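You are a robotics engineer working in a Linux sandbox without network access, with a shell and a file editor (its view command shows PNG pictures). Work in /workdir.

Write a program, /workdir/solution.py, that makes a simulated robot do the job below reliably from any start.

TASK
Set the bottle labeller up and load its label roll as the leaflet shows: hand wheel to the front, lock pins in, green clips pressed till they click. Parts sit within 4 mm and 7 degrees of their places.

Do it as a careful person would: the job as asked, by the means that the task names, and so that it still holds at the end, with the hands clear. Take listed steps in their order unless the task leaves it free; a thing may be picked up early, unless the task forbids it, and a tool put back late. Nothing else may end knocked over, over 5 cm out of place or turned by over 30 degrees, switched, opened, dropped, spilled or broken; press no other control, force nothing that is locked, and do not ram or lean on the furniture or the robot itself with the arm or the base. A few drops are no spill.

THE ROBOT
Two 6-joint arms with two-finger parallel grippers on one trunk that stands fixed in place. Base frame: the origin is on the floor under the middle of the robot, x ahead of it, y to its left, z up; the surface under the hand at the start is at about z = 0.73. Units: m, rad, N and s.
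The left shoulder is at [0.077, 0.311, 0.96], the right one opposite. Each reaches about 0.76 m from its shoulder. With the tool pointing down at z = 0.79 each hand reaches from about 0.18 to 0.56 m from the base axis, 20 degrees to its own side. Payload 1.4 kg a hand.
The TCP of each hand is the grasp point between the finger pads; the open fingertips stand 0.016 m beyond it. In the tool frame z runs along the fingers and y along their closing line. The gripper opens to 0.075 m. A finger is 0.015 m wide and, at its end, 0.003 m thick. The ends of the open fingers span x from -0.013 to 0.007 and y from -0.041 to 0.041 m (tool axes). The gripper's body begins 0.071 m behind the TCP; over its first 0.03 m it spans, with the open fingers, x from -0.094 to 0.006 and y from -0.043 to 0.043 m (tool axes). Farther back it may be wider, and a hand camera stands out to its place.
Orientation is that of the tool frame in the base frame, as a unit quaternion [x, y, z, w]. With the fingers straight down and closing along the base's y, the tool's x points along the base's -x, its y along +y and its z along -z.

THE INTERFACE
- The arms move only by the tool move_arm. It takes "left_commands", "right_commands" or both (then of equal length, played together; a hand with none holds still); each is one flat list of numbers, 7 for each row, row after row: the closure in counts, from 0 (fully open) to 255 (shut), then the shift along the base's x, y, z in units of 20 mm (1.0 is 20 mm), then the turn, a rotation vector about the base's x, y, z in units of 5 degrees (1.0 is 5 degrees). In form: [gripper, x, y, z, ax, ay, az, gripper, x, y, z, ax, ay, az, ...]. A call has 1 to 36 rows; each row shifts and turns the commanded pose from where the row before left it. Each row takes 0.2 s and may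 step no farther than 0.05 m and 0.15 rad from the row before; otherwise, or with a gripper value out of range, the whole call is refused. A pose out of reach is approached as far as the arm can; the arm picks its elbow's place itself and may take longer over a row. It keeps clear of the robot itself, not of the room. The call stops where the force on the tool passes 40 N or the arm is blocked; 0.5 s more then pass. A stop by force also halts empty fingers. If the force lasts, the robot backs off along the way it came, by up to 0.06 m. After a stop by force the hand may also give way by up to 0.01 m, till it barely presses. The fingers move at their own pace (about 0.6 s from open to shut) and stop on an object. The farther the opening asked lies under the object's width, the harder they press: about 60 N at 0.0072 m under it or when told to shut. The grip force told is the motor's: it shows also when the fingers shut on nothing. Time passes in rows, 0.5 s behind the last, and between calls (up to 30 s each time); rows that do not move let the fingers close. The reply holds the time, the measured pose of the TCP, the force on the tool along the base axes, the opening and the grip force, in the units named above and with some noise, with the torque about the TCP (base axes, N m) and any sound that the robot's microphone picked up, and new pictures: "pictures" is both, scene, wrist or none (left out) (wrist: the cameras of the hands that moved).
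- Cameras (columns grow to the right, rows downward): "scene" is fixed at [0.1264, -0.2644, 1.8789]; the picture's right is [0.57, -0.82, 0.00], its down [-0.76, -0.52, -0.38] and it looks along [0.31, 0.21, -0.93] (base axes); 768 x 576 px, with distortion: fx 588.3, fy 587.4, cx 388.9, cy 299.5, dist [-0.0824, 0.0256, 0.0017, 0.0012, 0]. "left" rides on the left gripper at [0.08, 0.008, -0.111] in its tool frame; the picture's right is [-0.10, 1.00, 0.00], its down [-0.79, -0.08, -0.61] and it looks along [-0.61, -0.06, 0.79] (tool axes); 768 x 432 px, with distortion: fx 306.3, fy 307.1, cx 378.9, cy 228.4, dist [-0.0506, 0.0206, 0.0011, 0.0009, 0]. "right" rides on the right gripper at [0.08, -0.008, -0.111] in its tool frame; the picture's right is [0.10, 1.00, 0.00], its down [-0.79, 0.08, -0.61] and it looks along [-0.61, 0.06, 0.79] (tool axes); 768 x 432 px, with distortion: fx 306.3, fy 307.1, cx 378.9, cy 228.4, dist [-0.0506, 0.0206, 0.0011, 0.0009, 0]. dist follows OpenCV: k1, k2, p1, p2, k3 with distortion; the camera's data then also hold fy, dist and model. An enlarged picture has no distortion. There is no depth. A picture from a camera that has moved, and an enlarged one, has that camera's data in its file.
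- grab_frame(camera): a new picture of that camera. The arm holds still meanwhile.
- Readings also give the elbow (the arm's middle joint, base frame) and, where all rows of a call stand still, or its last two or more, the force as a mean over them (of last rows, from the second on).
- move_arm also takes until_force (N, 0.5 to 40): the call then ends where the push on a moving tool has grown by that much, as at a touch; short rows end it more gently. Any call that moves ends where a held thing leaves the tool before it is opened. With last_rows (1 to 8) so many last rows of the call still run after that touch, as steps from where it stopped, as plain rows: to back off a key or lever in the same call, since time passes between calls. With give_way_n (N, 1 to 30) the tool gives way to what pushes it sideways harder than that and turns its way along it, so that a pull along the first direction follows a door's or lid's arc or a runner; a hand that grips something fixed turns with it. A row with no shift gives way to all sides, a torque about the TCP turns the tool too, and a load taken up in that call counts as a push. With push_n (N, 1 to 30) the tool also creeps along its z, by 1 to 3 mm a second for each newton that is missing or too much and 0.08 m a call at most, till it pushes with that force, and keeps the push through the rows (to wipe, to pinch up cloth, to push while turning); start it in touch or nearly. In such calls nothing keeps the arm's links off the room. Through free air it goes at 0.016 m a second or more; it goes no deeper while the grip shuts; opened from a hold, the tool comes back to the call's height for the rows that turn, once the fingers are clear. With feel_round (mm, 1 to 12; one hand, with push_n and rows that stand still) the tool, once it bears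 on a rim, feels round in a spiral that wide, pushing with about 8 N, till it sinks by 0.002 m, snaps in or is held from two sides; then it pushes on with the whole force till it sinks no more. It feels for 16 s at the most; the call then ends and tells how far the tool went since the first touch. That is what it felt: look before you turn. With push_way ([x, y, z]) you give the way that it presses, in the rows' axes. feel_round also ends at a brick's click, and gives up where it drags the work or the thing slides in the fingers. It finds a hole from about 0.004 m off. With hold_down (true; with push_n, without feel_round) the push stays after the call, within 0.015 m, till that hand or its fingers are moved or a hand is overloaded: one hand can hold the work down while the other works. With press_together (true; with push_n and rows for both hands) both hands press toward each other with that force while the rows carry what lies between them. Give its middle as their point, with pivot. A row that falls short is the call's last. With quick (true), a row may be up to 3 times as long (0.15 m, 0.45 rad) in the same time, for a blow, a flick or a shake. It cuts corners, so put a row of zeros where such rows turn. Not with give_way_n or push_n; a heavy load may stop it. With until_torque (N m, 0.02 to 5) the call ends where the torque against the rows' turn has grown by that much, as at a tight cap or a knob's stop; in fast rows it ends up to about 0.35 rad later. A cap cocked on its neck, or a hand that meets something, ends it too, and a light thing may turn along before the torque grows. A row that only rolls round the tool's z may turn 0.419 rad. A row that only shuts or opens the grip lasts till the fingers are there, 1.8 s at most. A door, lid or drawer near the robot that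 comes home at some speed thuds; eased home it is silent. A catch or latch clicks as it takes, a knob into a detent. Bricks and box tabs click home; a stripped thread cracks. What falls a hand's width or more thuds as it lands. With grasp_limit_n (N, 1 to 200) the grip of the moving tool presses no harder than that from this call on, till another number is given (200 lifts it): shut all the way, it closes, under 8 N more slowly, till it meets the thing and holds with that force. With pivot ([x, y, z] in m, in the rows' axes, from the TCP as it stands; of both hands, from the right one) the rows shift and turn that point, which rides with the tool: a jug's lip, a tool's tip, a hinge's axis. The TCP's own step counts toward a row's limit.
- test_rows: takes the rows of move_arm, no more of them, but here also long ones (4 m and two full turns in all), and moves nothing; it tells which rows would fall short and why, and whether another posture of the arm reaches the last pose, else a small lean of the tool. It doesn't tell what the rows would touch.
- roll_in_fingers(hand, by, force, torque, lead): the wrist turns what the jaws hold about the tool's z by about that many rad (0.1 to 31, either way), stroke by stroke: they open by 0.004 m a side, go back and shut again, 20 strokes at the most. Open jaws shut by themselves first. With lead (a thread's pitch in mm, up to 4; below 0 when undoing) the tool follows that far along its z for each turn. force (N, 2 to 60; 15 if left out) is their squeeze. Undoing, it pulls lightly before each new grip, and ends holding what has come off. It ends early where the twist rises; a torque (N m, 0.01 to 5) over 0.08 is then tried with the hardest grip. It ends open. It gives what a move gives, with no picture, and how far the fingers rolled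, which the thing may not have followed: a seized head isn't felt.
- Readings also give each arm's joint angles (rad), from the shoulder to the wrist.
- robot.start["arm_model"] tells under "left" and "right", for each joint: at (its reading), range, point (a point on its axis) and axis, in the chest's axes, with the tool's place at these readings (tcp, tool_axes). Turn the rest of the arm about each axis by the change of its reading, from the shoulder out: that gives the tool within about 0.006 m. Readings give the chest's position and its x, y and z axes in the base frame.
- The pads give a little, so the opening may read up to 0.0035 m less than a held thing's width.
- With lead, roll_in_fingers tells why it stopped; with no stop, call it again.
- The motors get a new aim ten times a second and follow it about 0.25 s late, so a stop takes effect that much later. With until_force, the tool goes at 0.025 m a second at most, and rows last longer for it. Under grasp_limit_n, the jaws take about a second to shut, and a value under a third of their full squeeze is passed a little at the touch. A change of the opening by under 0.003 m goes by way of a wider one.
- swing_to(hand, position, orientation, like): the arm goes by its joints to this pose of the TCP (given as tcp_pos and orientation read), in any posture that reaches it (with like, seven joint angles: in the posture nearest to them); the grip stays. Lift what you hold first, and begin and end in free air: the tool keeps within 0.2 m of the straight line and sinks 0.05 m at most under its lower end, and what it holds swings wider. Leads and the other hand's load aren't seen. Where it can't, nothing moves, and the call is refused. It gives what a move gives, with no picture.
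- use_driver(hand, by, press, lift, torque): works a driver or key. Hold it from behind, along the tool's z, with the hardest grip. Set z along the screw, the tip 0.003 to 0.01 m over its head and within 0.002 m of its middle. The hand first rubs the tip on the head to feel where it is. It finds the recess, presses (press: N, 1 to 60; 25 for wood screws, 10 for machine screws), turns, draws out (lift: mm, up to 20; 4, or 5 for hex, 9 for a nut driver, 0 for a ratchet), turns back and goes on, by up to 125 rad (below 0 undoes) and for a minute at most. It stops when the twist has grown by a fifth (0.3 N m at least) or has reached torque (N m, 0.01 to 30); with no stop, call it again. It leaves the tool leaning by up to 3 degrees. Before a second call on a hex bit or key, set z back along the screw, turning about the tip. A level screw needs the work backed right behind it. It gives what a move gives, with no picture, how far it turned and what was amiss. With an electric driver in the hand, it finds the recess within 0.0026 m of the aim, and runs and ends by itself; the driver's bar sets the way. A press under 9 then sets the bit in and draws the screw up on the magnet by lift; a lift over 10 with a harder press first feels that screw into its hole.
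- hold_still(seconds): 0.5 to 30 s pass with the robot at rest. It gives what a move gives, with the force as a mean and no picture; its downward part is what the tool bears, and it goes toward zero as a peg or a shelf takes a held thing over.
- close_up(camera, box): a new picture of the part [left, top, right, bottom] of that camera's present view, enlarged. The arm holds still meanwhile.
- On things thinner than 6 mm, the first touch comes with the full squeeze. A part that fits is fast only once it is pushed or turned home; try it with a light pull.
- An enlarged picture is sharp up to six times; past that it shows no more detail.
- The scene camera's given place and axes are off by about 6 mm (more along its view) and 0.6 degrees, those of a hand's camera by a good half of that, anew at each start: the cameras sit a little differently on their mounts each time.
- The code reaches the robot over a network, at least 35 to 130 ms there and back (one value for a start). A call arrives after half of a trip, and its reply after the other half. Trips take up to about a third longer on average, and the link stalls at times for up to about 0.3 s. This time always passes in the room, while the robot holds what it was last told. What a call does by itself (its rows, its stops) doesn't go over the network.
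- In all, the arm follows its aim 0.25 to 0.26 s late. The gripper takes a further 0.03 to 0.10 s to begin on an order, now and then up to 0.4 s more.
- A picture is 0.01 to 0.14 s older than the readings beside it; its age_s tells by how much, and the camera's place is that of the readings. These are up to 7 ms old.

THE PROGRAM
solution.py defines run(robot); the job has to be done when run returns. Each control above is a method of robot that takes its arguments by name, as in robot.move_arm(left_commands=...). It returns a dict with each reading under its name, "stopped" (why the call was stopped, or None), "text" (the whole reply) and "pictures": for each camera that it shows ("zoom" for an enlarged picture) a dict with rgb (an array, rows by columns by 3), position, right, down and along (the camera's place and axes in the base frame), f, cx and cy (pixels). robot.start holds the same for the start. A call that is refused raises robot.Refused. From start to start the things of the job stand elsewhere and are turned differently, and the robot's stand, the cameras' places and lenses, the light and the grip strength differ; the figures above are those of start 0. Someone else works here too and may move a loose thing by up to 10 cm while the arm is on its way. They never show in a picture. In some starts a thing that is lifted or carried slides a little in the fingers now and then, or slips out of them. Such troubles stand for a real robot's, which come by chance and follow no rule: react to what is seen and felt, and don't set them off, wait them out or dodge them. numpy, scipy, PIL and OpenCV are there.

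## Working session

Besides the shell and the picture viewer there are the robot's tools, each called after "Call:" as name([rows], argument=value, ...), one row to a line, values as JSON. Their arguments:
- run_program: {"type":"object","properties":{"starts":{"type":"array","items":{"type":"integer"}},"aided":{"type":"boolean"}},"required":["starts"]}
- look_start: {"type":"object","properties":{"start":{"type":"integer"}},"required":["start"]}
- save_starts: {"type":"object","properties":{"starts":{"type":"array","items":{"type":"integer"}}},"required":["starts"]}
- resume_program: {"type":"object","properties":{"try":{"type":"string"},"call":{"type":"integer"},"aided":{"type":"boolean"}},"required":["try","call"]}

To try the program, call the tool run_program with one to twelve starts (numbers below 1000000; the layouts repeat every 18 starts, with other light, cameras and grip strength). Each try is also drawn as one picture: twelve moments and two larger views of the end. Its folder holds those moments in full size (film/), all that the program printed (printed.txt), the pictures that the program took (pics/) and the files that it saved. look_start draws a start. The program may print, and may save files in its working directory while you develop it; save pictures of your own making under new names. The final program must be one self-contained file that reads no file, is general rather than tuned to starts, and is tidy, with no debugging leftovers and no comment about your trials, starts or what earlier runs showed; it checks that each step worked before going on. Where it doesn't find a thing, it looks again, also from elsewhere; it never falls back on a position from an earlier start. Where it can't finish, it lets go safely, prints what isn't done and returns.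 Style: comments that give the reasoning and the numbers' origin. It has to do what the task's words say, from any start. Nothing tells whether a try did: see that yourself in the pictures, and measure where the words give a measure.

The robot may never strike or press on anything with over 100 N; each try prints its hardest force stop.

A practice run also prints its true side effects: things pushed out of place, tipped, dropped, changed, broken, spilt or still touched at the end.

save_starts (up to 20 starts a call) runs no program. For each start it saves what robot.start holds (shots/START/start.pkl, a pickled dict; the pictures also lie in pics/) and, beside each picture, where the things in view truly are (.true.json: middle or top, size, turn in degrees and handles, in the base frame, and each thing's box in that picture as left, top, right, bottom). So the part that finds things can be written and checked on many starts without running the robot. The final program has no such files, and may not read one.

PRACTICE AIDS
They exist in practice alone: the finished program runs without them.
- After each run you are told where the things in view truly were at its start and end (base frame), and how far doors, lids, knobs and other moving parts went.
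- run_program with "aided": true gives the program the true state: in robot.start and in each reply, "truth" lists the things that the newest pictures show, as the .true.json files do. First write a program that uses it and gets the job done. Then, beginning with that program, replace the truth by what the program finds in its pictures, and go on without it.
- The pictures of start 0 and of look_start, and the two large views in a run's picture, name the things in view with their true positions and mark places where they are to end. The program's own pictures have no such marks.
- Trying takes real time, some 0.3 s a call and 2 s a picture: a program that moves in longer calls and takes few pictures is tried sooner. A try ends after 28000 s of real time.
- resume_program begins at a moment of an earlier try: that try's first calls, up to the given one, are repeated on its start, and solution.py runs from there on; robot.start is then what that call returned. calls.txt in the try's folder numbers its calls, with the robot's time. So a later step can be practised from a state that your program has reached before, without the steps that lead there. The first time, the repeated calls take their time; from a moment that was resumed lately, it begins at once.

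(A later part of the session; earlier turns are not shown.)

Call:
run_program(starts=[100,101,102,103,104,105,106,107,108,109,110,111], aided=true)

```text
start 100: the program ran to its end; ended at 1290 s after 828 calls; force stops 0; side effects: none; picture: runs/031_start100/film.png
truly, at the start (base frame, m): yellow guide disc middle [0.397, 0.367, 0.772], turned -93.0 degrees; yellow guide disc middle [0.477, 0.362, 0.772], turned -93.0 degrees; label roll middle [0.411, 0.261, 0.766], turned -93.0 degrees; blue take-up spool middle [0.351, 0.264, 0.758], turned -6.0 degrees; red lock pin middle [0.588, 0.38, 0.77], turned -93.0 degrees; red lock pin middle [0.585, 0.325, 0.77], turned -93.0 degrees; side plate middle [0.548, -0.378, 0.765], turned -88.0 degrees; side plate middle [0.606, -0.376, 0.765], turned -88.0 degrees; orange drive roller middle [0.358, -0.443, 0.752], turned -138.0 degrees; black roller middle [0.374, -0.115, 0.744], turned 15.0 degrees; white peel plate middle [0.423, -0.276, 0.756], turned -88.0 degrees; green axle clip middle [0.537, -0.264, 0.745], turned -134.0 degrees; green axle clip middle [0.601, -0.273, 0.745], turned -88.0 degrees; roller board middle [0.486, -0.346, 0.74], turned -88.0 degrees; labeller base middle [0.52, -0.025, 0.782], turned -90.0 degrees; reel board middle [0.499, 0.311, 0.748], turned -93.0 degrees
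truly, at the end (base frame, m): yellow guide disc middle [0.495, 0.093, 0.814], turned 88.0 degrees; yellow guide disc middle [0.544, 0.093, 0.814], turned -90.0 degrees; label roll middle [0.52, 0.093, 0.814], turned -90.0 degrees; blue take-up spool middle [0.52, 0.01, 0.814], turned 90.0 degrees; red lock pin middle [0.484, 0.01, 0.831], turned -66.0 degrees; red lock pin middle [0.484, 0.094, 0.831], turned -53.0 degrees; side plate middle [0.576, -0.12, 0.767], turned -90.0 degrees; side plate middle [0.464, -0.12, 0.767], turned -90.0 degrees; orange drive roller middle [0.513, -0.148, 0.781], turned -90.0 degrees; black roller middle [0.52, -0.108, 0.781], turned -90.0 degrees; white peel plate middle [0.52, -0.075, 0.781], turned -90.0 degrees; green axle clip middle [0.464, -0.128, 0.797], turned -90.0 degrees; green axle clip middle [0.576, -0.128, 0.797], turned -90.0 degrees; roller board middle [0.486, -0.346, 0.74], turned -88.0 degrees; pink cleaning cloth middle [0.43, 0.573, 0.755]; reel board middle [0.499, 0.311, 0.748], turned -93.0 degrees
rear clip: the green clip lies so that it can't be taken for its place
front clip: the green clip lies so that no hand can take it
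inner disc: the guide disc slipped out of the fingers

start 101: the program ran to its end; ended at 1414 s after 1020 calls; force stops 0; side effects: none; picture: runs/031_start101/film.png
truly, at the start (base frame, m): yellow guide disc middle [0.386, 0.367, 0.772], turned -88.0 degrees; yellow guide disc middle [0.466, 0.369, 0.772], turned -88.0 degrees; label roll middle [0.468, 0.256, 0.766], turned 88.0 degrees; blue take-up spool middle [0.37, 0.083, 0.75], turned 93.0 degrees; red lock pin middle [0.575, 0.397, 0.77], turned -88.0 degrees; red lock pin middle [0.576, 0.342, 0.77], turned -88.0 degrees; side plate middle [0.55, -0.38, 0.765], turned -90.0 degrees; side plate middle [0.608, -0.38, 0.765], turned -90.0 degrees; orange drive roller middle [0.345, -0.406, 0.752], turned 0.0 degrees; black roller middle [0.516, -0.498, 0.744], turned 96.0 degrees; white peel plate middle [0.43, -0.273, 0.756], turned -90.0 degrees; green axle clip middle [0.539, -0.262, 0.745], turned -127.0 degrees; green axle clip middle [0.608, -0.277, 0.745], turned -90.0 degrees; pink cleaning cloth middle [0.43, 0.573, 0.755]; reel board middle [0.492, 0.319, 0.748], turned -88.0 degrees; roller board middle [0.49, -0.345, 0.74], turned -90.0 degrees
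truly, at the end (base frame, m): yellow guide disc middle [0.544, 0.093, 0.814], turned -90.0 degrees; yellow guide disc middle [0.495, 0.093, 0.814], turned -90.0 degrees; label roll middle [0.52, 0.093, 0.814], turned 90.0 degrees; blue take-up spool middle [0.518, 0.01, 0.814], turned 90.0 degrees; red lock pin middle [0.484, 0.093, 0.831], turned -136.0 degrees; red lock pin middle [0.483, 0.01, 0.831], turned -136.0 degrees; side plate middle [0.576, -0.12, 0.767], turned -90.0 degrees; side plate middle [0.464, -0.12, 0.767], turned -90.0 degrees; orange drive roller middle [0.513, -0.148, 0.781], turned -90.0 degrees; black roller middle [0.52, -0.108, 0.781], turned 89.0 degrees; white peel plate middle [0.52, -0.075, 0.781], turned -90.0 degrees; green axle clip middle [0.464, -0.128, 0.797], turned -90.0 degrees; green axle clip middle [0.576, -0.128, 0.797], turned -90.0 degrees; pink cleaning cloth middle [0.43, 0.573, 0.755]; roller board middle [0.49, -0.345, 0.74], turned -90.0 degrees; reel board middle [0.491, 0.319, 0.748], turned -88.0 degrees
rear clip: the green clip does not go in

start 102: the program ran to its end; ended at 1126 s after 818 calls; force stops 0; side effects: none; picture: runs/031_start102/film.png
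truly, at the start (base frame, m): yellow guide disc middle [0.401, 0.297, 0.772], turned -88.0 degrees; yellow guide disc middle [0.481, 0.3, 0.772], turned -88.0 degrees; label roll middle [0.479, 0.222, 0.766], turned -11.0 degrees; blue take-up spool middle [0.346, 0.193, 0.754], turned 140.0 degrees; red lock pin middle [0.59, 0.329, 0.77], turned -88.0 degrees; red lock pin middle [0.592, 0.274, 0.77], turned -88.0 degrees; side plate middle [0.55, -0.43, 0.765], turned -90.0 degrees; side plate middle [0.608, -0.43, 0.765], turned -90.0 degrees; orange drive roller middle [0.382, -0.423, 0.752], turned -85.0 degrees; black roller middle [0.394, -0.519, 0.744], turned -92.0 degrees; white peel plate middle [0.43, -0.323, 0.756], turned -90.0 degrees; green axle clip middle [0.55, -0.327, 0.745], turned -90.0 degrees; green axle clip middle [0.608, -0.327, 0.745], turned -90.0 degrees; pink cleaning cloth middle [0.43, 0.523, 0.755]; reel board middle [0.507, 0.251, 0.748], turned -88.0 degrees; washing tray middle [0.52, 0.52, 0.742], turned -90.0 degrees
truly, at the end (base frame, m): yellow guide disc middle [0.544, 0.043, 0.814], turned -90.0 degrees; yellow guide disc middle [0.496, 0.043, 0.814], turned -90.0 degrees; label roll middle [0.52, 0.043, 0.814], turned 90.0 degrees; blue take-up spool middle [0.52, -0.04, 0.814], turned 90.0 degrees; red lock pin middle [0.484, 0.043, 0.831], turned -55.0 degrees; red lock pin middle [0.484, -0.04, 0.831], turned -42.0 degrees; side plate middle [0.576, -0.17, 0.767], turned -90.0 degrees; side plate middle [0.464, -0.17, 0.767], turned -90.0 degrees; orange drive roller middle [0.513, -0.198, 0.781], turned -90.0 degrees; black roller middle [0.52, -0.158, 0.781], turned -90.0 degrees; white peel plate middle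 [0.519, -0.125, 0.781], turned -90.0 degrees; green axle clip middle [0.576, -0.178, 0.797], turned -90.0 degrees; green axle clip middle [0.464, -0.178, 0.797], turned -91.0 degrees; pink cleaning cloth middle [0.43, 0.523, 0.755]; roller board middle [0.49, -0.395, 0.74], turned -90.0 degrees; reel board middle [0.507, 0.251, 0.748], turned -88.0 degrees
label roll: the label roll did not stay in its place

start 103: the program ran to its end; ended at 1188 s after 857 calls; force stops 0; side effects: none; picture: runs/031_start103/film.png
truly, at the start (base frame, m): yellow guide disc middle [0.387, 0.252, 0.772], turned -89.0 degrees; yellow guide disc middle [0.467, 0.253, 0.772], turned -89.0 degrees; label roll middle [0.409, 0.147, 0.766], turned -89.0 degrees; blue take-up spool middle [0.481, 0.156, 0.758], turned -61.0 degrees; red lock pin middle [0.577, 0.28, 0.77], turned -89.0 degrees; red lock pin middle [0.578, 0.225, 0.77], turned -89.0 degrees; side plate middle [0.536, -0.482, 0.765], turned -88.0 degrees; side plate middle [0.594, -0.48, 0.765], turned -88.0 degrees; orange drive roller middle [0.443, -0.56, 0.752], turned 30.0 degrees; black roller middle [0.363, -0.296, 0.744], turned 176.0 degrees; white peel plate middle [0.413, -0.378, 0.756], turned -88.0 degrees; green axle clip middle [0.533, -0.379, 0.745], turned -88.0 degrees; green axle clip middle [0.591, -0.377, 0.745], turned -88.0 degrees; pink cleaning cloth middle [0.43, 0.473, 0.755]; labeller base middle [0.52, -0.125, 0.782], turned -90.0 degrees; roller board middle [0.475, -0.449, 0.74], turned -88.0 degrees
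truly, at the end (base frame, m): yellow guide disc middle [0.544, -0.007, 0.814], turned -90.0 degrees; yellow guide disc middle [0.496, -0.007, 0.814], turned -90.0 degrees; label roll middle [0.52, -0.007, 0.814], turned -90.0 degrees; blue take-up spool middle [0.52, -0.09, 0.814], turned -90.0 degrees; red lock pin middle [0.484, -0.007, 0.831], turned -54.0 degrees; red lock pin middle [0.484, -0.09, 0.831], turned -90.0 degrees; side plate middle [0.576, -0.22, 0.767], turned -90.0 degrees; side plate middle [0.464, -0.22, 0.767], turned -90.0 degrees; orange drive roller middle [0.512, -0.248, 0.781], turned -90.0 degrees; black roller middle [0.519, -0.208, 0.781], turned 90.0 degrees; white peel plate middle [0.521, -0.175, 0.781], turned -90.0 degrees; green axle clip middle [0.576, -0.228, 0.797], turned -90.0 degrees; green axle clip middle [0.464, -0.228, 0.797], turned -91.0 degrees; pink cleaning cloth middle [0.43, 0.473, 0.755]; roller board middle [0.476, -0.449, 0.74], turned -88.0 degrees; washing tray middle [0.52, 0.47, 0.742], turned -90.0 degrees

start 104: the program ran to its end; ended at 1061 s after 762 calls; force stops 0; side effects: none; picture: runs/031_start104/film.png
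truly, at the start (base frame, m): yellow guide disc middle [0.352, 0.443, 0.772], turned -88.0 degrees; yellow guide disc middle [0.432, 0.446, 0.772], turned -88.0 degrees; label roll middle [0.428, 0.364, 0.766], turned -28.0 degrees; blue take-up spool middle [0.309, 0.193, 0.75], turned 71.0 degrees; red lock pin middle [0.541, 0.474, 0.77], turned -88.0 degrees; red lock pin middle [0.543, 0.419, 0.77], turned -88.0 degrees; side plate middle [0.498, -0.281, 0.765], turned -90.0 degrees; side plate middle [0.556, -0.281, 0.765], turned -90.0 degrees; orange drive roller middle [0.378, -0.37, 0.751], turned -18.0 degrees; black roller middle [0.378, -0.238, 0.76], turned -90.0 degrees; white peel plate middle [0.378, -0.174, 0.756], turned -90.0 degrees; green axle clip middle [0.498, -0.178, 0.745], turned -90.0 degrees; green axle clip middle [0.556, -0.178, 0.745], turned -90.0 degrees; labeller base middle [0.47, 0.075, 0.782], turned -90.0 degrees; roller board middle [0.438, -0.246, 0.74], turned -90.0 degrees; reel board middle [0.459, 0.396, 0.748], turned -88.0 degrees
truly, at the end (base frame, m): yellow guide disc middle [0.445, 0.193, 0.814], turned -89.0 degrees; yellow guide disc middle [0.494, 0.193, 0.814], turned -90.0 degrees; label roll middle [0.47, 0.193, 0.814], turned -90.0 degrees; blue take-up spool middle [0.47, 0.11, 0.814], turned 90.0 degrees; red lock pin middle [0.434, 0.193, 0.831], turned -50.0 degrees; red lock pin middle [0.434, 0.11, 0.831], turned -42.0 degrees; side plate middle [0.526, -0.02, 0.767], turned -90.0 degrees; side plate middle [0.414, -0.019, 0.767], turned -90.0 degrees; orange drive roller middle [0.462, -0.048, 0.781], turned -90.0 degrees; black roller middle [0.47, -0.008, 0.781], turned -90.0 degrees;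 white peel plate middle [0.47, 0.025, 0.781], turned -90.0 degrees; green axle clip middle [0.526, -0.028, 0.797], turned -90.0 degrees; green axle clip middle [0.414, -0.027, 0.797], turned -90.0 degrees; reel board middle [0.458, 0.396, 0.748], turned -88.0 degrees; roller board middle [0.438, -0.246, 0.74], turned -90.0 degrees; pink cleaning cloth middle [0.38, 0.673, 0.755]

start 105: the program ran to its end; ended at 1080 s after 807 calls; force stops 0; side effects: none; picture: runs/031_start105/film.png
truly, at the start (base frame, m): yellow guide disc middle [0.4, 0.302, 0.772], turned -89.0 degrees; yellow guide disc middle [0.48, 0.303, 0.772], turned -89.0 degrees; label roll middle [0.481, 0.219, 0.766], turned 138.0 degrees; blue take-up spool middle [0.377, 0.055, 0.75], turned 6.0 degrees; red lock pin middle [0.59, 0.329, 0.77], turned -89.0 degrees; red lock pin middle [0.591, 0.274, 0.77], turned -89.0 degrees; side plate middle [0.554, -0.427, 0.765], turned -86.0 degrees; side plate middle [0.612, -0.423, 0.765], turned -86.0 degrees; orange drive roller middle [0.434, -0.462, 0.76], turned -86.0 degrees; black roller middle [0.402, -0.531, 0.744], turned -91.0 degrees; white peel plate middle [0.427, -0.328, 0.756], turned -86.0 degrees; green axle clip middle [0.552, -0.311, 0.745], turned 50.0 degrees; green axle clip middle [0.605, -0.321, 0.745], turned -86.0 degrees; labeller base middle [0.52, -0.075, 0.782], turned -90.0 degrees; roller board middle [0.492, -0.396, 0.74], turned -86.0 degrees; reel board middle [0.506, 0.253, 0.748], turned -89.0 degrees
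truly, at the end (base frame, m): yellow guide disc middle [0.544, 0.043, 0.814], turned -90.0 degrees; yellow guide disc middle [0.496, 0.043, 0.814], turned -90.0 degrees; label roll middle [0.52, 0.043, 0.814], turned 90.0 degrees; blue take-up spool middle [0.52, -0.04, 0.814], turned 90.0 degrees; red lock pin middle [0.484, 0.044, 0.831], turned -101.0 degrees; red lock pin middle [0.484, -0.039, 0.831], turned -80.0 degrees; side plate middle [0.576, -0.17, 0.767], turned -90.0 degrees; side plate middle [0.464, -0.17, 0.767], turned -90.0 degrees; orange drive roller middle [0.512, -0.198, 0.781], turned -90.0 degrees; black roller middle [0.519, -0.158, 0.781], turned -90.0 degrees; white peel plate middle [0.52, -0.125, 0.781], turned -90.0 degrees; green axle clip middle [0.464, -0.178, 0.797], turned 90.0 degrees; green axle clip middle [0.576, -0.178, 0.797], turned -90.0 degrees; pink cleaning cloth middle [0.43, 0.523, 0.755]; roller board middle [0.491, -0.396, 0.74], turned -86.0 degrees; reel board middle [0.506, 0.254, 0.748], turned -89.0 degrees
spool: the spool is not where it was

start 106: the program ran to its end; ended at 1208 s after 832 calls; force stops 0; side effects: none; picture: runs/031_start106/film.png
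truly, at the start (base frame, m): yellow guide disc middle [0.4, 0.32, 0.772], turned -90.0 degrees; yellow guide disc middle [0.48, 0.32, 0.772], turned -90.0 degrees; label roll middle [0.42, 0.215, 0.766], turned -90.0 degrees; blue take-up spool middle [0.504, 0.202, 0.758], turned -150.0 degrees; red lock pin middle [0.59, 0.345, 0.77], turned -90.0 degrees; red lock pin middle [0.59, 0.29, 0.77], turned -90.0 degrees; side plate middle [0.55, -0.38, 0.765], turned -90.0 degrees; side plate middle [0.608, -0.38, 0.765], turned -90.0 degrees; orange drive roller middle [0.423, -0.459, 0.75], turned -103.0 degrees; black roller middle [0.32, -0.29, 0.744], turned 3.0 degrees; white peel plate middle [0.43, -0.273, 0.756], turned -90.0 degrees; green axle clip middle [0.545, -0.258, 0.745], turned -113.0 degrees; green axle clip middle [0.608, -0.277, 0.745], turned -90.0 degrees; pink cleaning cloth middle [0.43, 0.573, 0.755]; washing tray middle [0.52, 0.57, 0.742], turned -90.0 degrees; reel board middle [0.505, 0.27, 0.748], turned -90.0 degrees
truly, at the end (base frame, m): yellow guide disc middle [0.544, 0.093, 0.814], turned -90.0 degrees; yellow guide disc middle [0.496, 0.093, 0.814], turned -90.0 degrees; label roll middle [0.52, 0.093, 0.814], turned -90.0 degrees; blue take-up spool middle [0.519, 0.01, 0.814], turned -90.0 degrees; red lock pin middle [0.484, 0.093, 0.831], turned -112.0 degrees; red lock pin middle [0.484, 0.01, 0.831], turned -106.0 degrees; side plate middle [0.576, -0.12, 0.767], turned -90.0 degrees; side plate middle [0.464, -0.12, 0.767], turned -90.0 degrees; orange drive roller middle [0.512, -0.148, 0.781], turned -90.0 degrees; black roller middle [0.52, -0.108, 0.781], turned -90.0 degrees; white peel plate middle [0.52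, -0.075, 0.781], turned -90.0 degrees; green axle clip middle [0.576, -0.128, 0.797], turned -90.0 degrees; green axle clip middle [0.464, -0.128, 0.797], turned -90.0 degrees; pink cleaning cloth middle [0.43, 0.573, 0.755]; roller board middle [0.49, -0.345, 0.74], turned -90.0 degrees; reel board middle [0.504, 0.269, 0.748], turned -90.0 degrees

start 107: the program ran to its end; ended at 1623 s after 1079 calls; force stops 3, the hardest at 46 N; side effects: none; picture: runs/031_start107/film.png
truly, at the start (base frame, m): yellow guide disc middle [0.384, 0.225, 0.772], turned -92.0 degrees; yellow guide disc middle [0.464, 0.222, 0.772], turned -92.0 degrees; label roll middle [0.434, 0.119, 0.766], turned 97.0 degrees; blue take-up spool middle [0.558, 0.323, 0.75], turned 82.0 degrees; red lock pin middle [0.575, 0.243, 0.77], turned -92.0 degrees; red lock pin middle [0.573, 0.188, 0.77], turned -92.0 degrees; side plate middle [0.572, -0.482, 0.765], turned -86.0 degrees; side plate middle [0.63, -0.478, 0.765], turned -86.0 degrees; orange drive roller middle [0.411, -0.596, 0.751], turned -44.0 degrees; black roller middle [0.45, -0.447, 0.76], turned -86.0 degrees; white peel plate middle [0.445, -0.384, 0.756], turned -86.0 degrees; green axle clip middle [0.584, -0.374, 0.745], turned -107.0 degrees; green axle clip middle [0.623, -0.375, 0.745], turned -86.0 degrees; pink cleaning cloth middle [0.43, 0.473, 0.755]; washing tray middle [0.52, 0.47, 0.742], turned -90.0 degrees; reel board middle [0.487, 0.171, 0.748], turned -92.0 degrees
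truly, at the end (base frame, m): yellow guide disc middle [0.499, -0.016, 0.814], turned -83.0 degrees; yellow guide disc middle [0.464, 0.222, 0.772], turned -92.0 degrees; label roll middle [0.474, -0.019, 0.814], turned 97.0 degrees; blue take-up spool middle [0.451, -0.106, 0.814], turned 97.0 degrees; red lock pin middle [0.575, 0.243, 0.77], turned -92.0 degrees; red lock pin middle [0.573, 0.188, 0.77], turned -92.0 degrees; side plate middle [0.559, -0.224, 0.767], turned -83.0 degrees; side plate middle [0.447, -0.238, 0.767], turned -83.0 degrees; orange drive roller middle [0.499, -0.259, 0.781], turned -83.0 degrees; black roller middle [0.502, -0.219, 0.781], turned -83.0 degrees; white peel plate middle [0.497, -0.186, 0.781], turned -83.0 degrees; green axle clip middle [0.56, -0.232, 0.797], turned -83.0 degrees; green axle clip middle [0.449, -0.245, 0.797], turned -83.0 degrees; pink cleaning cloth middle [0.43, 0.473, 0.755]; roller board middle [0.509, -0.451, 0.74], turned -86.0 degrees; washing tray middle [0.52, 0.47, 0.742], turned -90.0 degrees
label roll: the label roll slipped out of the fingers
spool: the spool did not stay in its place
spool: the right arm was stopped on its way
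spool: the right arm was stopped on its way
spool: the spool is not where it was
spool: the spool was not found
spool: the spool was not found
spool: the spool was not found
spool: the spool was not found
spool: the spool was not found
spool: the spool was not found
Not done: spool, outer disc, left lock pin, right lock pin.

start 108: the program ran to its end; ended at 1066 s after 805 calls; force stops 0; side effects: none; picture: runs/031_start108/film.png
truly, at the start (base frame, m): yellow guide disc middle [0.345, 0.457, 0.772], turned -91.0 degrees; yellow guide disc middle [0.425, 0.456, 0.772], turned -91.0 degrees; label roll middle [0.363, 0.352, 0.766], turned -91.0 degrees; blue take-up spool middle [0.585, 0.304, 0.755], turned 19.0 degrees; red lock pin middle [0.535, 0.479, 0.77], turned -91.0 degrees; red lock pin middle [0.535, 0.424, 0.77], turned -91.0 degrees; side plate middle [0.5, -0.28, 0.765], turned -90.0 degrees; side plate middle [0.558, -0.28, 0.765], turned -90.0 degrees; orange drive roller middle [0.391, -0.275, 0.755], turned -85.0 degrees; black roller middle [0.392, -0.386, 0.744], turned 110.0 degrees; white peel plate middle [0.38, -0.173, 0.756], turned -90.0 degrees; green axle clip middle [0.5, -0.177, 0.745], turned -90.0 degrees; green axle clip middle [0.558, -0.177, 0.745], turned -90.0 degrees; reel board middle [0.449, 0.406, 0.748], turned -91.0 degrees; pink cleaning cloth middle [0.38, 0.673, 0.755]; roller board middle [0.44, -0.245, 0.74], turned -90.0 degrees
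truly, at the end (base frame, m): yellow guide disc middle [0.494, 0.193, 0.814], turned -90.0 degrees; yellow guide disc middle [0.445, 0.193, 0.814], turned -89.0 degrees; label roll middle [0.47, 0.193, 0.814], turned -90.0 degrees; blue take-up spool middle [0.47, 0.11, 0.814], turned 90.0 degrees; red lock pin middle [0.434, 0.111, 0.831], turned -90.0 degrees; red lock pin middle [0.434, 0.194, 0.831], turned -78.0 degrees; side plate middle [0.526, -0.02, 0.767], turned -90.0 degrees; side plate middle [0.414, -0.019, 0.767], turned -90.0 degrees; orange drive roller middle [0.462, -0.048, 0.781], turned -90.0 degrees; black roller middle [0.47, -0.008, 0.781], turned 89.0 degrees; white peel plate middle [0.47, 0.025, 0.781], turned -90.0 degrees; green axle clip middle [0.526, -0.028, 0.797], turned -91.0 degrees; green axle clip middle [0.414, -0.027, 0.797], turned -90.0 degrees; reel board middle [0.449, 0.406, 0.748], turned -91.0 degrees; roller board middle [0.441, -0.245, 0.74], turned -90.0 degrees; pink cleaning cloth middle [0.38, 0.673, 0.755]

start 109: the program ran to its end; ended at 1834 s after 1209 calls; force stops 0; side effects: none; picture: runs/031_start109/film.png
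truly, at the start (base frame, m): yellow guide disc middle [0.389, 0.324, 0.772], turned -87.0 degrees; yellow guide disc middle [0.469, 0.327, 0.772], turned -87.0 degrees; label roll middle [0.489, 0.235, 0.767], turned -153.0 degrees; blue take-up spool middle [0.34, 0.108, 0.75], turned 167.0 degrees; red lock pin middle [0.578, 0.357, 0.77], turned -87.0 degrees; red lock pin middle [0.58, 0.302, 0.77], turned -87.0 degrees; side plate middle [0.55, -0.38, 0.765], turned -90.0 degrees; side plate middle [0.608, -0.38, 0.765], turned -90.0 degrees; orange drive roller middle [0.48, -0.45, 0.752], turned 155.0 degrees; black roller middle [0.351, -0.05, 0.744], turned 19.0 degrees; white peel plate middle [0.43, -0.273, 0.756], turned -90.0 degrees; green axle clip middle [0.55, -0.277, 0.745], turned -90.0 degrees; green axle clip middle [0.614, -0.247, 0.745], turned 59.0 degrees; labeller base middle [0.52, -0.025, 0.782], turned -90.0 degrees; reel board middle [0.496, 0.278, 0.748], turned -87.0 degrees; roller board middle [0.49, -0.345, 0.74], turned -90.0 degrees
truly, at the end (base frame, m): yellow guide disc middle [0.389, 0.324, 0.772], turned -87.0 degrees; yellow guide disc middle [0.469, 0.327, 0.772], turned -87.0 degrees; label roll middle [0.489, 0.235, 0.767], turned -153.0 degrees; blue take-up spool middle [0.34, 0.108, 0.75], turned 167.0 degrees; red lock pin middle [0.578, 0.357, 0.77], turned -87.0 degrees; red lock pin middle [0.58, 0.302, 0.77], turned -87.0 degrees; side plate middle [0.576, -0.12, 0.768], turned -90.0 degrees; side plate middle [0.464, -0.12, 0.767], turned -90.0 degrees; orange drive roller middle [0.512, -0.148, 0.781], turned -90.0 degrees; black roller middle [0.52, -0.108, 0.781], turned -90.0 degrees; white peel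 plate middle [0.52, -0.075, 0.781], turned -90.0 degrees; green axle clip middle [0.575, -0.128, 0.797], turned -90.0 degrees; green axle clip middle [0.613, -0.247, 0.745], turned 59.0 degrees; pink cleaning cloth middle [0.43, 0.573, 0.755]; roller board middle [0.489, -0.345, 0.74], turned -90.0 degrees; reel board middle [0.496, 0.278, 0.748], turned -87.0 degrees
rear clip: the green clip does not go in
rear clip: the green clip does not go in
front clip: the green clip lies so that no hand can take it
front clip: the green clip lies so that no hand can take it
front clip: the green clip lies so that no hand can take it
front clip: the green clip lies so that no hand can take it
front clip: the green clip lies so that no hand can take it
front clip: the green clip lies so that no hand can take it
front clip: the green clip lies so that no hand can take it
front clip: the green clip lies so that no hand can take it
front clip: the green clip lies so that no hand can take it
front clip: the green clip lies so that no hand can take it
Not done: front clip, inner disc, label roll, spool, outer disc, left lock pin, right lock pin.

start 110: the program ran to its end; ended at 1180 s after 811 calls; force stops 0; side effects: none; picture: runs/031_start110/film.png
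truly, at the start (base frame, m): yellow guide disc middle [0.387, 0.361, 0.772], turned -93.0 degrees; yellow guide disc middle [0.467, 0.357, 0.772], turned -93.0 degrees; label roll middle [0.424, 0.304, 0.766], turned -86.0 degrees; blue take-up spool middle [0.377, 0.05, 0.75], turned -58.0 degrees; red lock pin middle [0.578, 0.376, 0.77], turned -93.0 degrees; red lock pin middle [0.575, 0.321, 0.77], turned -93.0 degrees; side plate middle [0.539, -0.378, 0.765], turned -88.0 degrees; side plate middle [0.597, -0.376, 0.765], turned -88.0 degrees; orange drive roller middle [0.654, -0.415, 0.747], turned -2.0 degrees; black roller middle [0.452, -0.444, 0.752], turned 103.0 degrees; white peel plate middle [0.414, -0.276, 0.756], turned -88.0 degrees; green axle clip middle [0.534, -0.275, 0.745], turned -88.0 degrees; green axle clip middle [0.592, -0.273, 0.745], turned -88.0 degrees; roller board middle [0.477, -0.346, 0.74], turned -88.0 degrees; pink cleaning cloth middle [0.43, 0.573, 0.755]; reel board middle [0.489, 0.305, 0.748], turned -93.0 degrees
truly, at the end (base frame, m): yellow guide disc middle [0.544, 0.093, 0.814], turned -90.0 degrees; yellow guide disc middle [0.496, 0.093, 0.814], turned -90.0 degrees; label roll middle [0.52, 0.093, 0.814], turned -90.0 degrees; blue take-up spool middle [0.52, 0.01, 0.814], turned -90.0 degrees; red lock pin middle [0.483, 0.011, 0.831], turned -68.0 degrees; red lock pin middle [0.484, 0.094, 0.831], turned -67.0 degrees; side plate middle [0.576, -0.12, 0.767], turned -90.0 degrees; side plate middle [0.464, -0.12, 0.767], turned -90.0 degrees; orange drive roller middle [0.514, -0.148, 0.781], turned 89.0 degrees; black roller middle [0.52, -0.108, 0.781], turned 90.0 degrees; white peel plate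 middle [0.519, -0.075, 0.781], turned -90.0 degrees; green axle clip middle [0.576, -0.128, 0.797], turned -90.0 degrees; green axle clip middle [0.464, -0.128, 0.797], turned -90.0 degrees; roller board middle [0.477, -0.346, 0.74], turned -88.0 degrees; pink cleaning cloth middle [0.43, 0.573, 0.755]; reel board middle [0.489, 0.306, 0.748], turned -93.0 degrees
orange roller: the fingers did not get round the orange roller

start 111: the program ran to its end; ended at 1141 s after 843 calls; force stops 0; side effects: none; picture: runs/031_start111/film.png
truly, at the start (base frame, m): yellow guide disc middle [0.428, 0.287, 0.772], turned -94.0 degrees; yellow guide disc middle [0.508, 0.281, 0.772], turned -94.0 degrees; label roll middle [0.467, 0.175, 0.766], turned 66.0 degrees; blue take-up spool middle [0.37, -0.001, 0.75], turned -44.0 degrees; red lock pin middle [0.619, 0.297, 0.77], turned -94.0 degrees; red lock pin middle [0.615, 0.242, 0.77], turned -94.0 degrees; side plate middle [0.55, -0.48, 0.765], turned -90.0 degrees; side plate middle [0.608, -0.48, 0.765], turned -90.0 degrees; orange drive roller middle [0.394, -0.592, 0.747], turned -54.0 degrees; black roller middle [0.318, -0.442, 0.744], turned 0.0 degrees; white peel plate middle [0.43, -0.373, 0.756], turned -90.0 degrees; green axle clip middle [0.539, -0.345, 0.745], turned 77.0 degrees; green axle clip middle [0.615, -0.351, 0.745], turned 135.0 degrees; labeller base middle [0.52, -0.125, 0.782], turned -90.0 degrees; roller board middle [0.49, -0.445, 0.74], turned -90.0 degrees; reel board middle [0.529, 0.229, 0.748], turned -94.0 degrees
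truly, at the end (base frame, m): yellow guide disc middle [0.544, -0.007, 0.814], turned -90.0 degrees; yellow guide disc middle [0.495, -0.007, 0.814], turned -89.0 degrees; label roll middle [0.52, -0.007, 0.814], turned 90.0 degrees; blue take-up spool middle [0.52, -0.09, 0.814], turned -90.0 degrees; red lock pin middle [0.484, -0.09, 0.831], turned -135.0 degrees; red lock pin middle [0.484, -0.007, 0.831], turned -104.0 degrees; side plate middle [0.576, -0.22, 0.767], turned -90.0 degrees; side plate middle [0.464, -0.22, 0.767], turned -90.0 degrees; orange drive roller middle [0.512, -0.248, 0.781], turned -91.0 degrees; black roller middle [0.52, -0.208, 0.781], turned 90.0 degrees; white peel plate middle [0.52, -0.175, 0.781], turned -90.0 degrees; green axle clip middle [0.576, -0.228, 0.797], turned 90.0 degrees; green axle clip middle [0.464, -0.228, 0.797], turned 90.0 degrees; pink cleaning cloth middle [0.43, 0.473, 0.755]; roller board middle [0.488, -0.445, 0.74], turned -90.0 degrees; washing tray middle [0.52, 0.47, 0.742], turned -90.0 degrees
```

```bash
cd /workdir; awk '/p_label_roll/{f=1} /spool was not found/{f=0} f' runs/031_start107/log.txt | cut -c1-150 | grep -v -E "^(fingers|ways)" | sed -e 's/  */ /g' | head -120
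```

```text
== checkpoint p_label_roll call 621 t 805.10 cpu 214 23:14:22
route spool 1.21 left spool
plan 1.21 40.00
bearings 0.89 1002 [ 0.9 -5.7 -0.6 -0.6 0.1 0.4]
sight spool 0.89 761 score 218.40 seen 1.00 tint 1.00 0.00 [561.8 318.7 748.1] [-3.9 -3.3 -1.5 0. 0.2 0.2]
 snap 87
plan 1.19 40.00
bearings 0.95 793 [ 0.4 0.7 -0.3 -0.1 -0. 0.4]
sight spool 0.93 719 score 236.60 seen 1.00 tint 0.84 0.06 [561.1 318.4 748.7] [ 1.6 -0.7 -0.9 0.1 0.5 0.2]
 snap 88
close in True [ 0.4 -0.6 -1.4 -0.4 0.1 -0.3]
close in True [ 1.1 -0.2 0.2 -0.5 -0.2 -0.1]
gap 31.30 55.20
held 0.95 621 [ 0.9 -0. -0.2 0. 0.4 0.4]
 snap 89
== checkpoint t_spool call 637 t 837.80 cpu 227 23:15:31
held 0.91 621 [ 0.1 -0. -0.1 0. -0.1 -0.2]
bearings 0.80 809 [-1. 1.9 -1.8 0.1 -0.2 -0.2]
 snap 90
 truth-est [ 4.2 1.4 -0.4] elbow 1.44
held 0.89 625 [-0.2 0.1 0.6 -0. -1.2 0.2]
bearings 0.80 805 [ 0.5 0.3 0.3 -0. 0. 0.2]
 snap 91
 truth-est [ 4. 2. -0.2] elbow 1.36
line up [-92. 2.7 -1. 0. -2.1 -0.3]
held 0.96 623 [ 0.2 0.2 -0.4 -0. 0.5 0.4]
bearings 0.82 860 [ 1.1 1.4 -0.1 -0. -0.1 0.3]
 snap 92
 truth-est [3.9 1.5 0.1] elbow 1.39
line up [-83.9 6.3 -8.3 -0. 0.7 0.5]
held 0.96 625 [-0.1 -0.2 -0.3 -0. 0.6 -0.5]
bearings 0.80 838 [ 0.4 0.5 -0.7 0. 0.1 -0. ]
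 snap 93
 truth-est [ 3.3 2.1 -0.2] elbow 1.39
line up [-81.3 5.8 -7. 0. -0.6 -0.7]
held 0.91 629 [-0.1 0. 0.5 -0. -1. 0.1]
bearings 0.80 812 [ 0.2 -0.4 0.4 0. -0.1 -0. ]
 snap 94
 truth-est [ 4.1 2.3 -0.8] elbow 1.39
line up [-82. 1.5 -3.4 -0. -2.4 -0.2]
shoved 73 0 0 1.5 [-74.9 6.6 -4.5 0. -0.3 -0.5]
shoved 50 0 0 1.5 [-74.1 9.6 -11.4 0. 2.5 -1.7]
shoved 66 0 0 3.0 [-74.2 15. -17.4 0. 1.4 -1.1]
held 0.94 621 [ 0. -0.1 0.1 0. -0.2 -0. ]
bearings 0.77 848 [ 0.1 1. -0. 0. 0.2 0.1]
 snap 95
 truth-est [ 3.6 2.3 -0.8] elbow 1.30
seen [-82.8 21.5 -29.4 0. 2.3 -1.4]
held 0.93 626 [-0. 0.1 -0.1 -0. 0.1 0.1]
bearings 0.82 919 [-0. 0.5 -0.6 0.1 -0.1 0. ]
 snap 96
 truth-est [ 4.3 1.5 -0.6] elbow 1.32
line up [-90.3 8.2 -11.6 0. 0.4 -0.5]
held 0.89 625 [-0. -0. -0. -0. 0.1 -0.1]
bearings 0.81 816 [ 0.1 -0.3 -0. -0. 0. 0.1]
 snap 97
 truth-est [ 3.5 2.1 -0.4] elbow 1.30
line up [-82.5 1.8 -4.8 0. -0.3 -0.3]
held 0.94 627 [-0.2 0. 0.1 -0. -0.2 -0.1]
bearings 0.82 825 [ 0.6 0.4 0.1 0. -0.1 0.1]
 snap 98
 truth-est [ 4.6 2.1 -0.4] elbow 1.30
line up [-79.6 1.8 -0.8 -0. -2. 0.1]
held 0.90 627 [ 0.1 -0. -0. -0. 0.1 0. ]
bearings 0.79 803 [ 0.1 -0.2 0.3 0. -0.1 0. ]
 snap 99
 truth-est [ 4. 1.6 -0.4] elbow 1.29
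line up [-81. 0.3 -0.8 -0. -0.4 0. ]
shoved 73 0 0 1.5 [-72. 4.7 0.7 -0. -1.5 0.3]
shoved 47 0 0 1.5 [-42.9 2.5 -0.1 -0. -2.1 0.7]
shoved 18 0 0 1.5 [-13.7 1.1 1.3 -0. -2.2 0.7]
shoved 0 0 0 1.5 [ 2.5 0.7 2.1 -0. -2.1 0.4]
shoved -2 0 0 2.0 [ 3. 0.8 1.9 -0. -1.8 0.4]
held 0.92 433 [-1.1 0.1 -0.5 -0. 1.3 0.1]
bearings 0.81 763 [-2.3 1.1 -3. 0.1 -0.1 0. ]
 snap 100
 truth-est [5.4 2.4 0.3] elbow 0.89
seen [-1.4 0.4 -0.5 -0. -0.7 0.4]
bearings 0.82 948 [-0.3 -0.2 -0.5 0. 0.1 -0.1]
sight spool 0.92 581 score 187.40 seen 0.79 tint 1.00 0.03 [506.1 -92.5 814.7] [-9.8 0.3 -0.5 -0. -0.9 -0.3]
 snap 101
FINAL spool [-9.8 0.3 -0.5 -0. -0.9 -0.3]
MISHAP spool the spool did not stay in its place
== checkpoint m_spool call 768 t 973.10 cpu 243 23:21:30
route spool 0.53 right spool
plan 0.03 30.00
bearings 0.80 985 [ 1.2 -3.5 -0.6 -0.2 -0.2 0. ]
sight spool 0.93 643 score 212.20 seen 0.81 tint 0.98 0.00 [505.1 -92.3 812.9] [-1. 0.2 -1.7 0. -0.1 -0.1]
 snap 102
plan 0.05 30.00
bearings 0.78 902 [ 0.5 -1.3 -0.2 -0.1 -0.1 -0.1]
sight spool 0.97 679 score 249.60 seen 0.82 tint 1.00 0.02 [504.3 -92.4 813.8] [-0.8 -0.1 0.9 0. 0.6 0.1]
 snap 103
close in True [ 0.6 -0.5 -0.1 0.2 0.2 0.1]
close in True [-0.5 0.5 0.7 -0.1 0.4 -0. ]
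gap 31.20 55.20
held 0.93 628 [-1.1 0. 2.1 -0. 0.2 0.4]
 snap 104
== checkpoint t_spool call 788 t 1011.70 cpu 249 23:22:44
STOPPED stopped in row 6 (right hand): the force on the tool passed its limit at 45 N (the readings are from after the stop); the commanded pose is no
MISHAP spool the right arm was stopped on its way
== checkpoint m_spool call 789 t 1014.70 cpu 250 23:22:55
STOPPED stopped in row 8 (right hand): the arm was blocked; the commanded pose is now the measured one
STOPPED stopped in row 6 (right hand): the force on the tool passed its limit at 45 N (the readings are from after the stop); the commanded pose is no
MISHAP spool the right arm was stopped on its way
== checkpoint m_spool call 792 t 1022.10 cpu 251 23:23:24
held 0.93 656 [ 2.9 0.1 -2.4 -0. -14.3 0.7]
bearings 0.19 912 [-1.3 0.1 -2.3 0.2 0.8 0.8]
 snap 105
 truth-est [ 0.5 2.1 -1.4] elbow 1.57
held 0.90 620 [-0. -0. 0.3 -0. -8.8 0.2]
bearings 0.24 820 [-5.4 3.6 -3.7 -0.3 -1.2 0.3]
 snap 106
 truth-est [1.3 0.5 0.2] elbow 1.29
line up [-45.3 -13.9 1.2 0. 0.4 4.4]
held 0.89 608 [-0.2 -0.1 0.2 -0. -2.8 -0. ]
bearings 0.23 882 [-1.7 -1.1 -1.5 -0.1 -0.6 0.6]
 snap 107
 truth-est [ 3.2 -1.7 0.6] elbow 1.19
line up [-46.2 -11.7 0.8 0. 0.9 4.7]
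```

```bash
cd /workdir; awk '/p_peel_plate/{f=1} f' runs/031_start109/log.txt | cut -c1-150 | grep -v -E "^(fingers|bearings|held|  snap|ways)" | sed -e 's/  */ /g' | head -130
```

```text
== checkpoint p_peel_plate call 298 t 428.60 cpu 136 23:01:06
route rear clip 1.29 right rear clip
plan 1.29 40.00
sight green clip 0.97 382 score 141.80 seen 0.78 tint 1.00 0.08 [ 550.1 -278.4 744.4] [ 0.6 -0.8 -0.7 -0.4 0.4 -0.6]
sight green clip 0.90 320 score 96.00 seen 0.85 tint 0.95 0.02 [ 614.8 -248.9 744.6] [ 3.6 -1. -0.3 -0.5 -1.5 -0.3]
plan 1.55 40.00
sight green clip 0.98 397 score 150.80 seen 0.77 tint 1.00 0.07 [ 550.2 -278.4 744.6] [ 0.9 0.1 -0.4 -0.1 -0.9 -0.1]
close in True [ 0.8 0.9 -0.6 -0.2 0. 0.2]
close in True [ 1.1 0.6 0.4 -0.1 -0.4 0.2]
gap 62.50 54.90
== checkpoint t_rear_clip call 314 t 457.70 cpu 147 23:02:02
 truth-est [0.1 1.4 0.6] elbow 1.08
 truth-est [0.6 1.3 0.1] elbow 1.14
line up [ 5.2 2.5 19.4 0.2 5.8 -0.9]
 truth-est [0.7 1.1 0.3] elbow 1.14
line up [ 4.1 0.7 10.2 0. 6.7 -0.5]
engaged [ 3.2 0.1 5.1 -0.3 7.1 -0.5]
shoved 3 -5 6 0.5 [1.3 1.1 6.2 0.2 4.5 0.1]
shoved 3 -5 6 0.5 [-0. 1.1 5.2 -0. 4.9 0.2]
shoved 3 -5 6 0.5 [-0.7 0.7 5.2 -0.2 5. 0.2]
shoved 0 0 0 1.5 [ 4.1 0.6 6.2 0.2 -1. -0.3]
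shoved 0 0 0 3.0 [ 3.8 -1.6 5.3 -0.2 -0.7 -0.2]
shoved 3 -5 0 0.5 [ 0.6 0.1 6.1 0.2 -1.1 -0. ]
shoved 3 -5 0 0.5 [-0.2 0.1 5.7 0. -1. 0.1]
shoved 3 -5 0 0.5 [-1. 0.4 5.2 -0.1 -0.8 0.1]
shoved 0 0 0 1.5 [ 3.7 -2. 5.4 0.1 -1. -0.4]
shoved 0 0 0 3.0 [ 1.7 0.4 5. -0.1 -0.8 0.1]
shoved 3 5 0 0.5 [ 5.8 -3. 5.4 -0.1 -0.3 -0.5]
shoved 0 0 0 1.5 [ 6. -0.3 5.4 0. -1.1 -0.3]
shoved 0 0 0 3.0 [ 5.6 -0.5 5. -0.2 -1.1 -0.2]
 truth-est [-0.5 2.1 0.9] elbow 1.40
seen [ 7.3 -1.3 5.6 0.4 -2.5 0.4]
 truth-est [0.1 1.5 0.5] elbow 1.13
line up [ 2.8 -1.7 17.1 -0.4 7. -1.1]
 truth-est [ 0.8 1.9 -0. ] elbow 1.13
line up [ 5. 0.9 10.6 -0.1 7. -0.5]
 truth-est [ 0.5 1.4 -0.1] elbow 1.12
line up [ 4.3 0.4 10.6 -0.2 7.3 -0.4]
 truth-est [ 0.7 1.8 -0.1] elbow 1.12
line up [ 4.1 0.9 9.6 0.1 7.4 -0.2]
engaged [ 4.8 0.8 5.2 -0.2 7.7 -0.3]
shoved 3 -5 6 0.5 [1.9 1.6 6. 0.4 4.8 0. ]
shoved 3 -5 6 0.5 [0.6 1.6 5.2 0.1 5. 0.2]
shoved 3 -5 6 0.5 [-0.4 1.4 4.9 -0.1 5.3 0.4]
shoved 0 0 0 1.5 [ 4.8 0.9 6.3 0.3 -0.8 -0.2]
shoved 0 0 0 3.0 [ 4.6 0.5 5.3 0. -0.7 0.1]
shoved 3 -5 0 0.5 [ 2.4 1.1 6.2 0.4 -1.2 -0.1]
shoved 3 -5 0 0.5 [ 0.9 1. 6. 0.2 -0.9 0.1]
shoved 3 -5 0 0.5 [-0.1 1.4 5.5 0. -0.7 0.4]
shoved 0 0 0 1.5 [ 4.8 -1.2 5.5 0. -1. -0.3]
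shoved 0 0 0 3.0 [ 2.8 1.3 5. -0.1 -0.8 0.2]
shoved 3 5 0 0.5 [ 7.1 -0.5 5.5 -0.1 -0.2 -0.3]
shoved 0 0 0 1.5 [ 7. 1.8 5.8 0.2 -1.4 -0.1]
shoved 0 0 0 3.0 [ 7.5 -0.4 5. 0. -1.3 -0.2]
 truth-est [-0.4 2. 0.9] elbow 1.39
seen [ 9.2 0.8 5.6 0.4 -3. 0.8]
 truth-est [ 1.3 1.9 -0.1] elbow 1.12
line up [ 2.5 -0.1 16.7 -0.4 7.3 -0.9]
 truth-est [1.1 1.8 0.3] elbow 1.13
line up [ 3.7 0.9 9.3 -0.3 7.3 -0.1]
 truth-est [1. 1.3 0.4] elbow 1.11
line up [ 5.8 1.5 12.1 -0.3 7.1 -0.1]
 truth-est [ 1. 2.1 -0.3] elbow 1.12
line up [ 4.9 0.7 10.9 -0.3 7.3 -0.5]
engaged [ 5.7 0.2 5. -0.7 7.6 -0.1]
shoved 3 -5 6 0.5 [ 3.2 2. 6.1 0.6 4.8 -0. ]
shoved 3 -5 6 0.5 [ 1.3 1.7 5.3 -0. 5.1 0.4]
shoved 3 -5 6 0.5 [ 0. 1.5 4.8 -0.1 5.4 0.4]
shoved 0 0 0 1.5 [ 5.6 1.5 6.3 0.2 -0.6 -0.2]
shoved 0 0 0 3.0 [ 5.5 0.7 5.5 -0. -0.5 -0.1]
shoved 3 -5 0 0.5 [ 3.7 1.5 6.5 0.5 -1.3 -0.2]
shoved 3 -5 0 0.5 [ 1.9 1.7 5.9 0. -1. 0.4]
shoved 3 -5 0 0.5 [ 0.9 1.6 5.6 -0.2 -0.8 0.5]
shoved 0 0 0 1.5 [ 5. -0.6 5.7 -0. -0.9 -0.1]
shoved 0 0 0 3.0 [ 4.3 1.9 5.5 -0.1 -0.9 0.2]
shoved 4 5 0 0.5 [ 8.2 0.1 5.6 -0.2 -0.4 -0.3]
shoved 0 0 0 1.5 [ 7.1 2.6 5.9 0.2 -1.2 0.1]
shoved 0 0 0 3.0 [ 7.4 -0.3 5.3 -0.1 -1. -0.1]
 truth-est [-0.7 2. 0.9] elbow 1.39
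seen [ 9.5 0.8 5.6 0.4 -2.7 1.1]
 truth-est [ 0.7 1.7 -0. ] elbow 1.12
line up [ 4.1 1.1 17.6 -0.2 6.9 -0.9]
 truth-est [0.9 1.8 0.2] elbow 1.12
line up [ 5.9 0.9 11.3 -0.7 6.7 -0.2]
 truth-est [1.2 2.2 0. ] elbow 1.11
line up [ 6.6 1.6 13.5 -0.4 6.8 -0.4]
 truth-est [1.3 1.6 0.1] elbow 1.12
line up [ 5.5 1.2 10.5 -0.5 6.9 -0.2]
engaged [10.6 1.6 4.6 -0.4 6.5 -0.5]
shoved 3 -5 6 0.5 [5.4 3.6 6.1 0.6 4.2 0.1]
shoved 3 -5 6 0.5 [3.6 1.1 5.5 0. 4.6 0.1]
shoved 3 -5 6 0.5 [ 0.3 1.7 4.6 -0.3 5.3 0.5]
shoved 0 0 0 1.5 [ 5.6 1.5 6. 0.1 -0.8 -0.2]
shoved 0 0 0 3.0 [ 5.6 -0.4 5. -0.1 -0.7 -0.3]
shoved 3 -5 0 0.5 [ 4.1 1.2 6.5 0.4 -1.5 -0.2]
shoved 3 -5 0 0.5 [ 2.4 1.3 5.7 -0. -1.2 0.3]
shoved 3 -5 0 0.5 [ 1. 1. 5.2 -0.2 -0.9 0.3]
shoved 0 0 0 1.5 [ 6.6 -0.7 5.5 -0.1 -1.1 -0.3]
shoved 0 0 0 3.0 [ 4.8 1.6 5.2 -0.3 -0.9 0.1]
shoved 3 5 0 0.5 [ 8.1 0.2 5.5 -0.2 -0.3 -0.2]
shoved 0 0 0 1.5 [ 7.8 2.3 5.9 0.1 -1.2 0. ]
shoved 0 0 0 3.0 [ 8. 0.6 4.8 -0. -1.3 -0.2]
 truth-est [-0.7 1.9 1.1] elbow 1.39
seen [10.5 0.9 5.5 0.3 -2.9 0.7]
 truth-est [1.1 2. 0.3] elbow 1.12
line up [ 3.8 -0.3 17.2 -0.3 7.2 -0.7]
 truth-est [1.4 1.6 0.4] elbow 1.14
line up [ 4.5 0.1 10.1 -0.2 6.8 -0.2]
engaged [ 3.5 -0.5 4.9 -0.5 7.4 -0.2]
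shoved 3 -5 6 0.5 [2.3 1.4 5.8 0.5 4.7 0. ]
shoved 3 -5 6 0.5 [-0. 1.2 5. 0.1 5.2 0.2]
shoved 3 -5 6 0.5 [-1.5 1.1 4.7 -0.1 5.5 0.3]
shoved 0 0 0 1.5 [ 4.3 0.7 6.4 0.2 -0.9 -0.2]
shoved 0 0 0 3.0 [ 3.9 -0.2 5.4 -0. -0.7 -0.1]
shoved 3 -5 0 0.5 [ 1.7 0.2 6.4 0.3 -1.1 -0.1]
shoved 3 -5 0 0.5 [ 0.5 0.6 5.7 0.2 -0.9 0.1]
shoved 3 -5 0 0.5 [-0.4 0.7 5.3 0. -0.7 0.2]
shoved 0 0 0 1.5 [ 5.2 -1.6 5.8 0. -0.8 -0.4]
shoved 0 0 0 3.0 [ 3.4 0.7 5.3 -0.1 -0.7 0. ]
shoved 3 5 0 0.5 [ 7.2 -0.9 5.6 -0.2 -0.2 -0.4]
shoved 0 0 0 1.5 [ 6.2 1.4 5.7 0.2 -1.1 -0.1]
shoved 0 0 0 3.0 [ 6.4 -0.1 5.2 -0.1 -1. -0.1]
 truth-est [0.1 2. 1. ] elbow 1.40
seen [ 8.7 -0.3 5.6 0.3 -2.7 0.5]
MISHAP rear clip the green clip does not go in
== checkpoint m_rear_clip call 630 t 828.00 cpu 179 23:15:27
 truth-est [-0.1 2. 0.3] elbow 1.74
 truth-est [0.1 1.8 0.3] elbow 1.74
line up [ 3.2 -0.4 30.9 0.4 -0.6 1.4]
 truth-est [-0.6 2. 0.3] elbow 1.74
```

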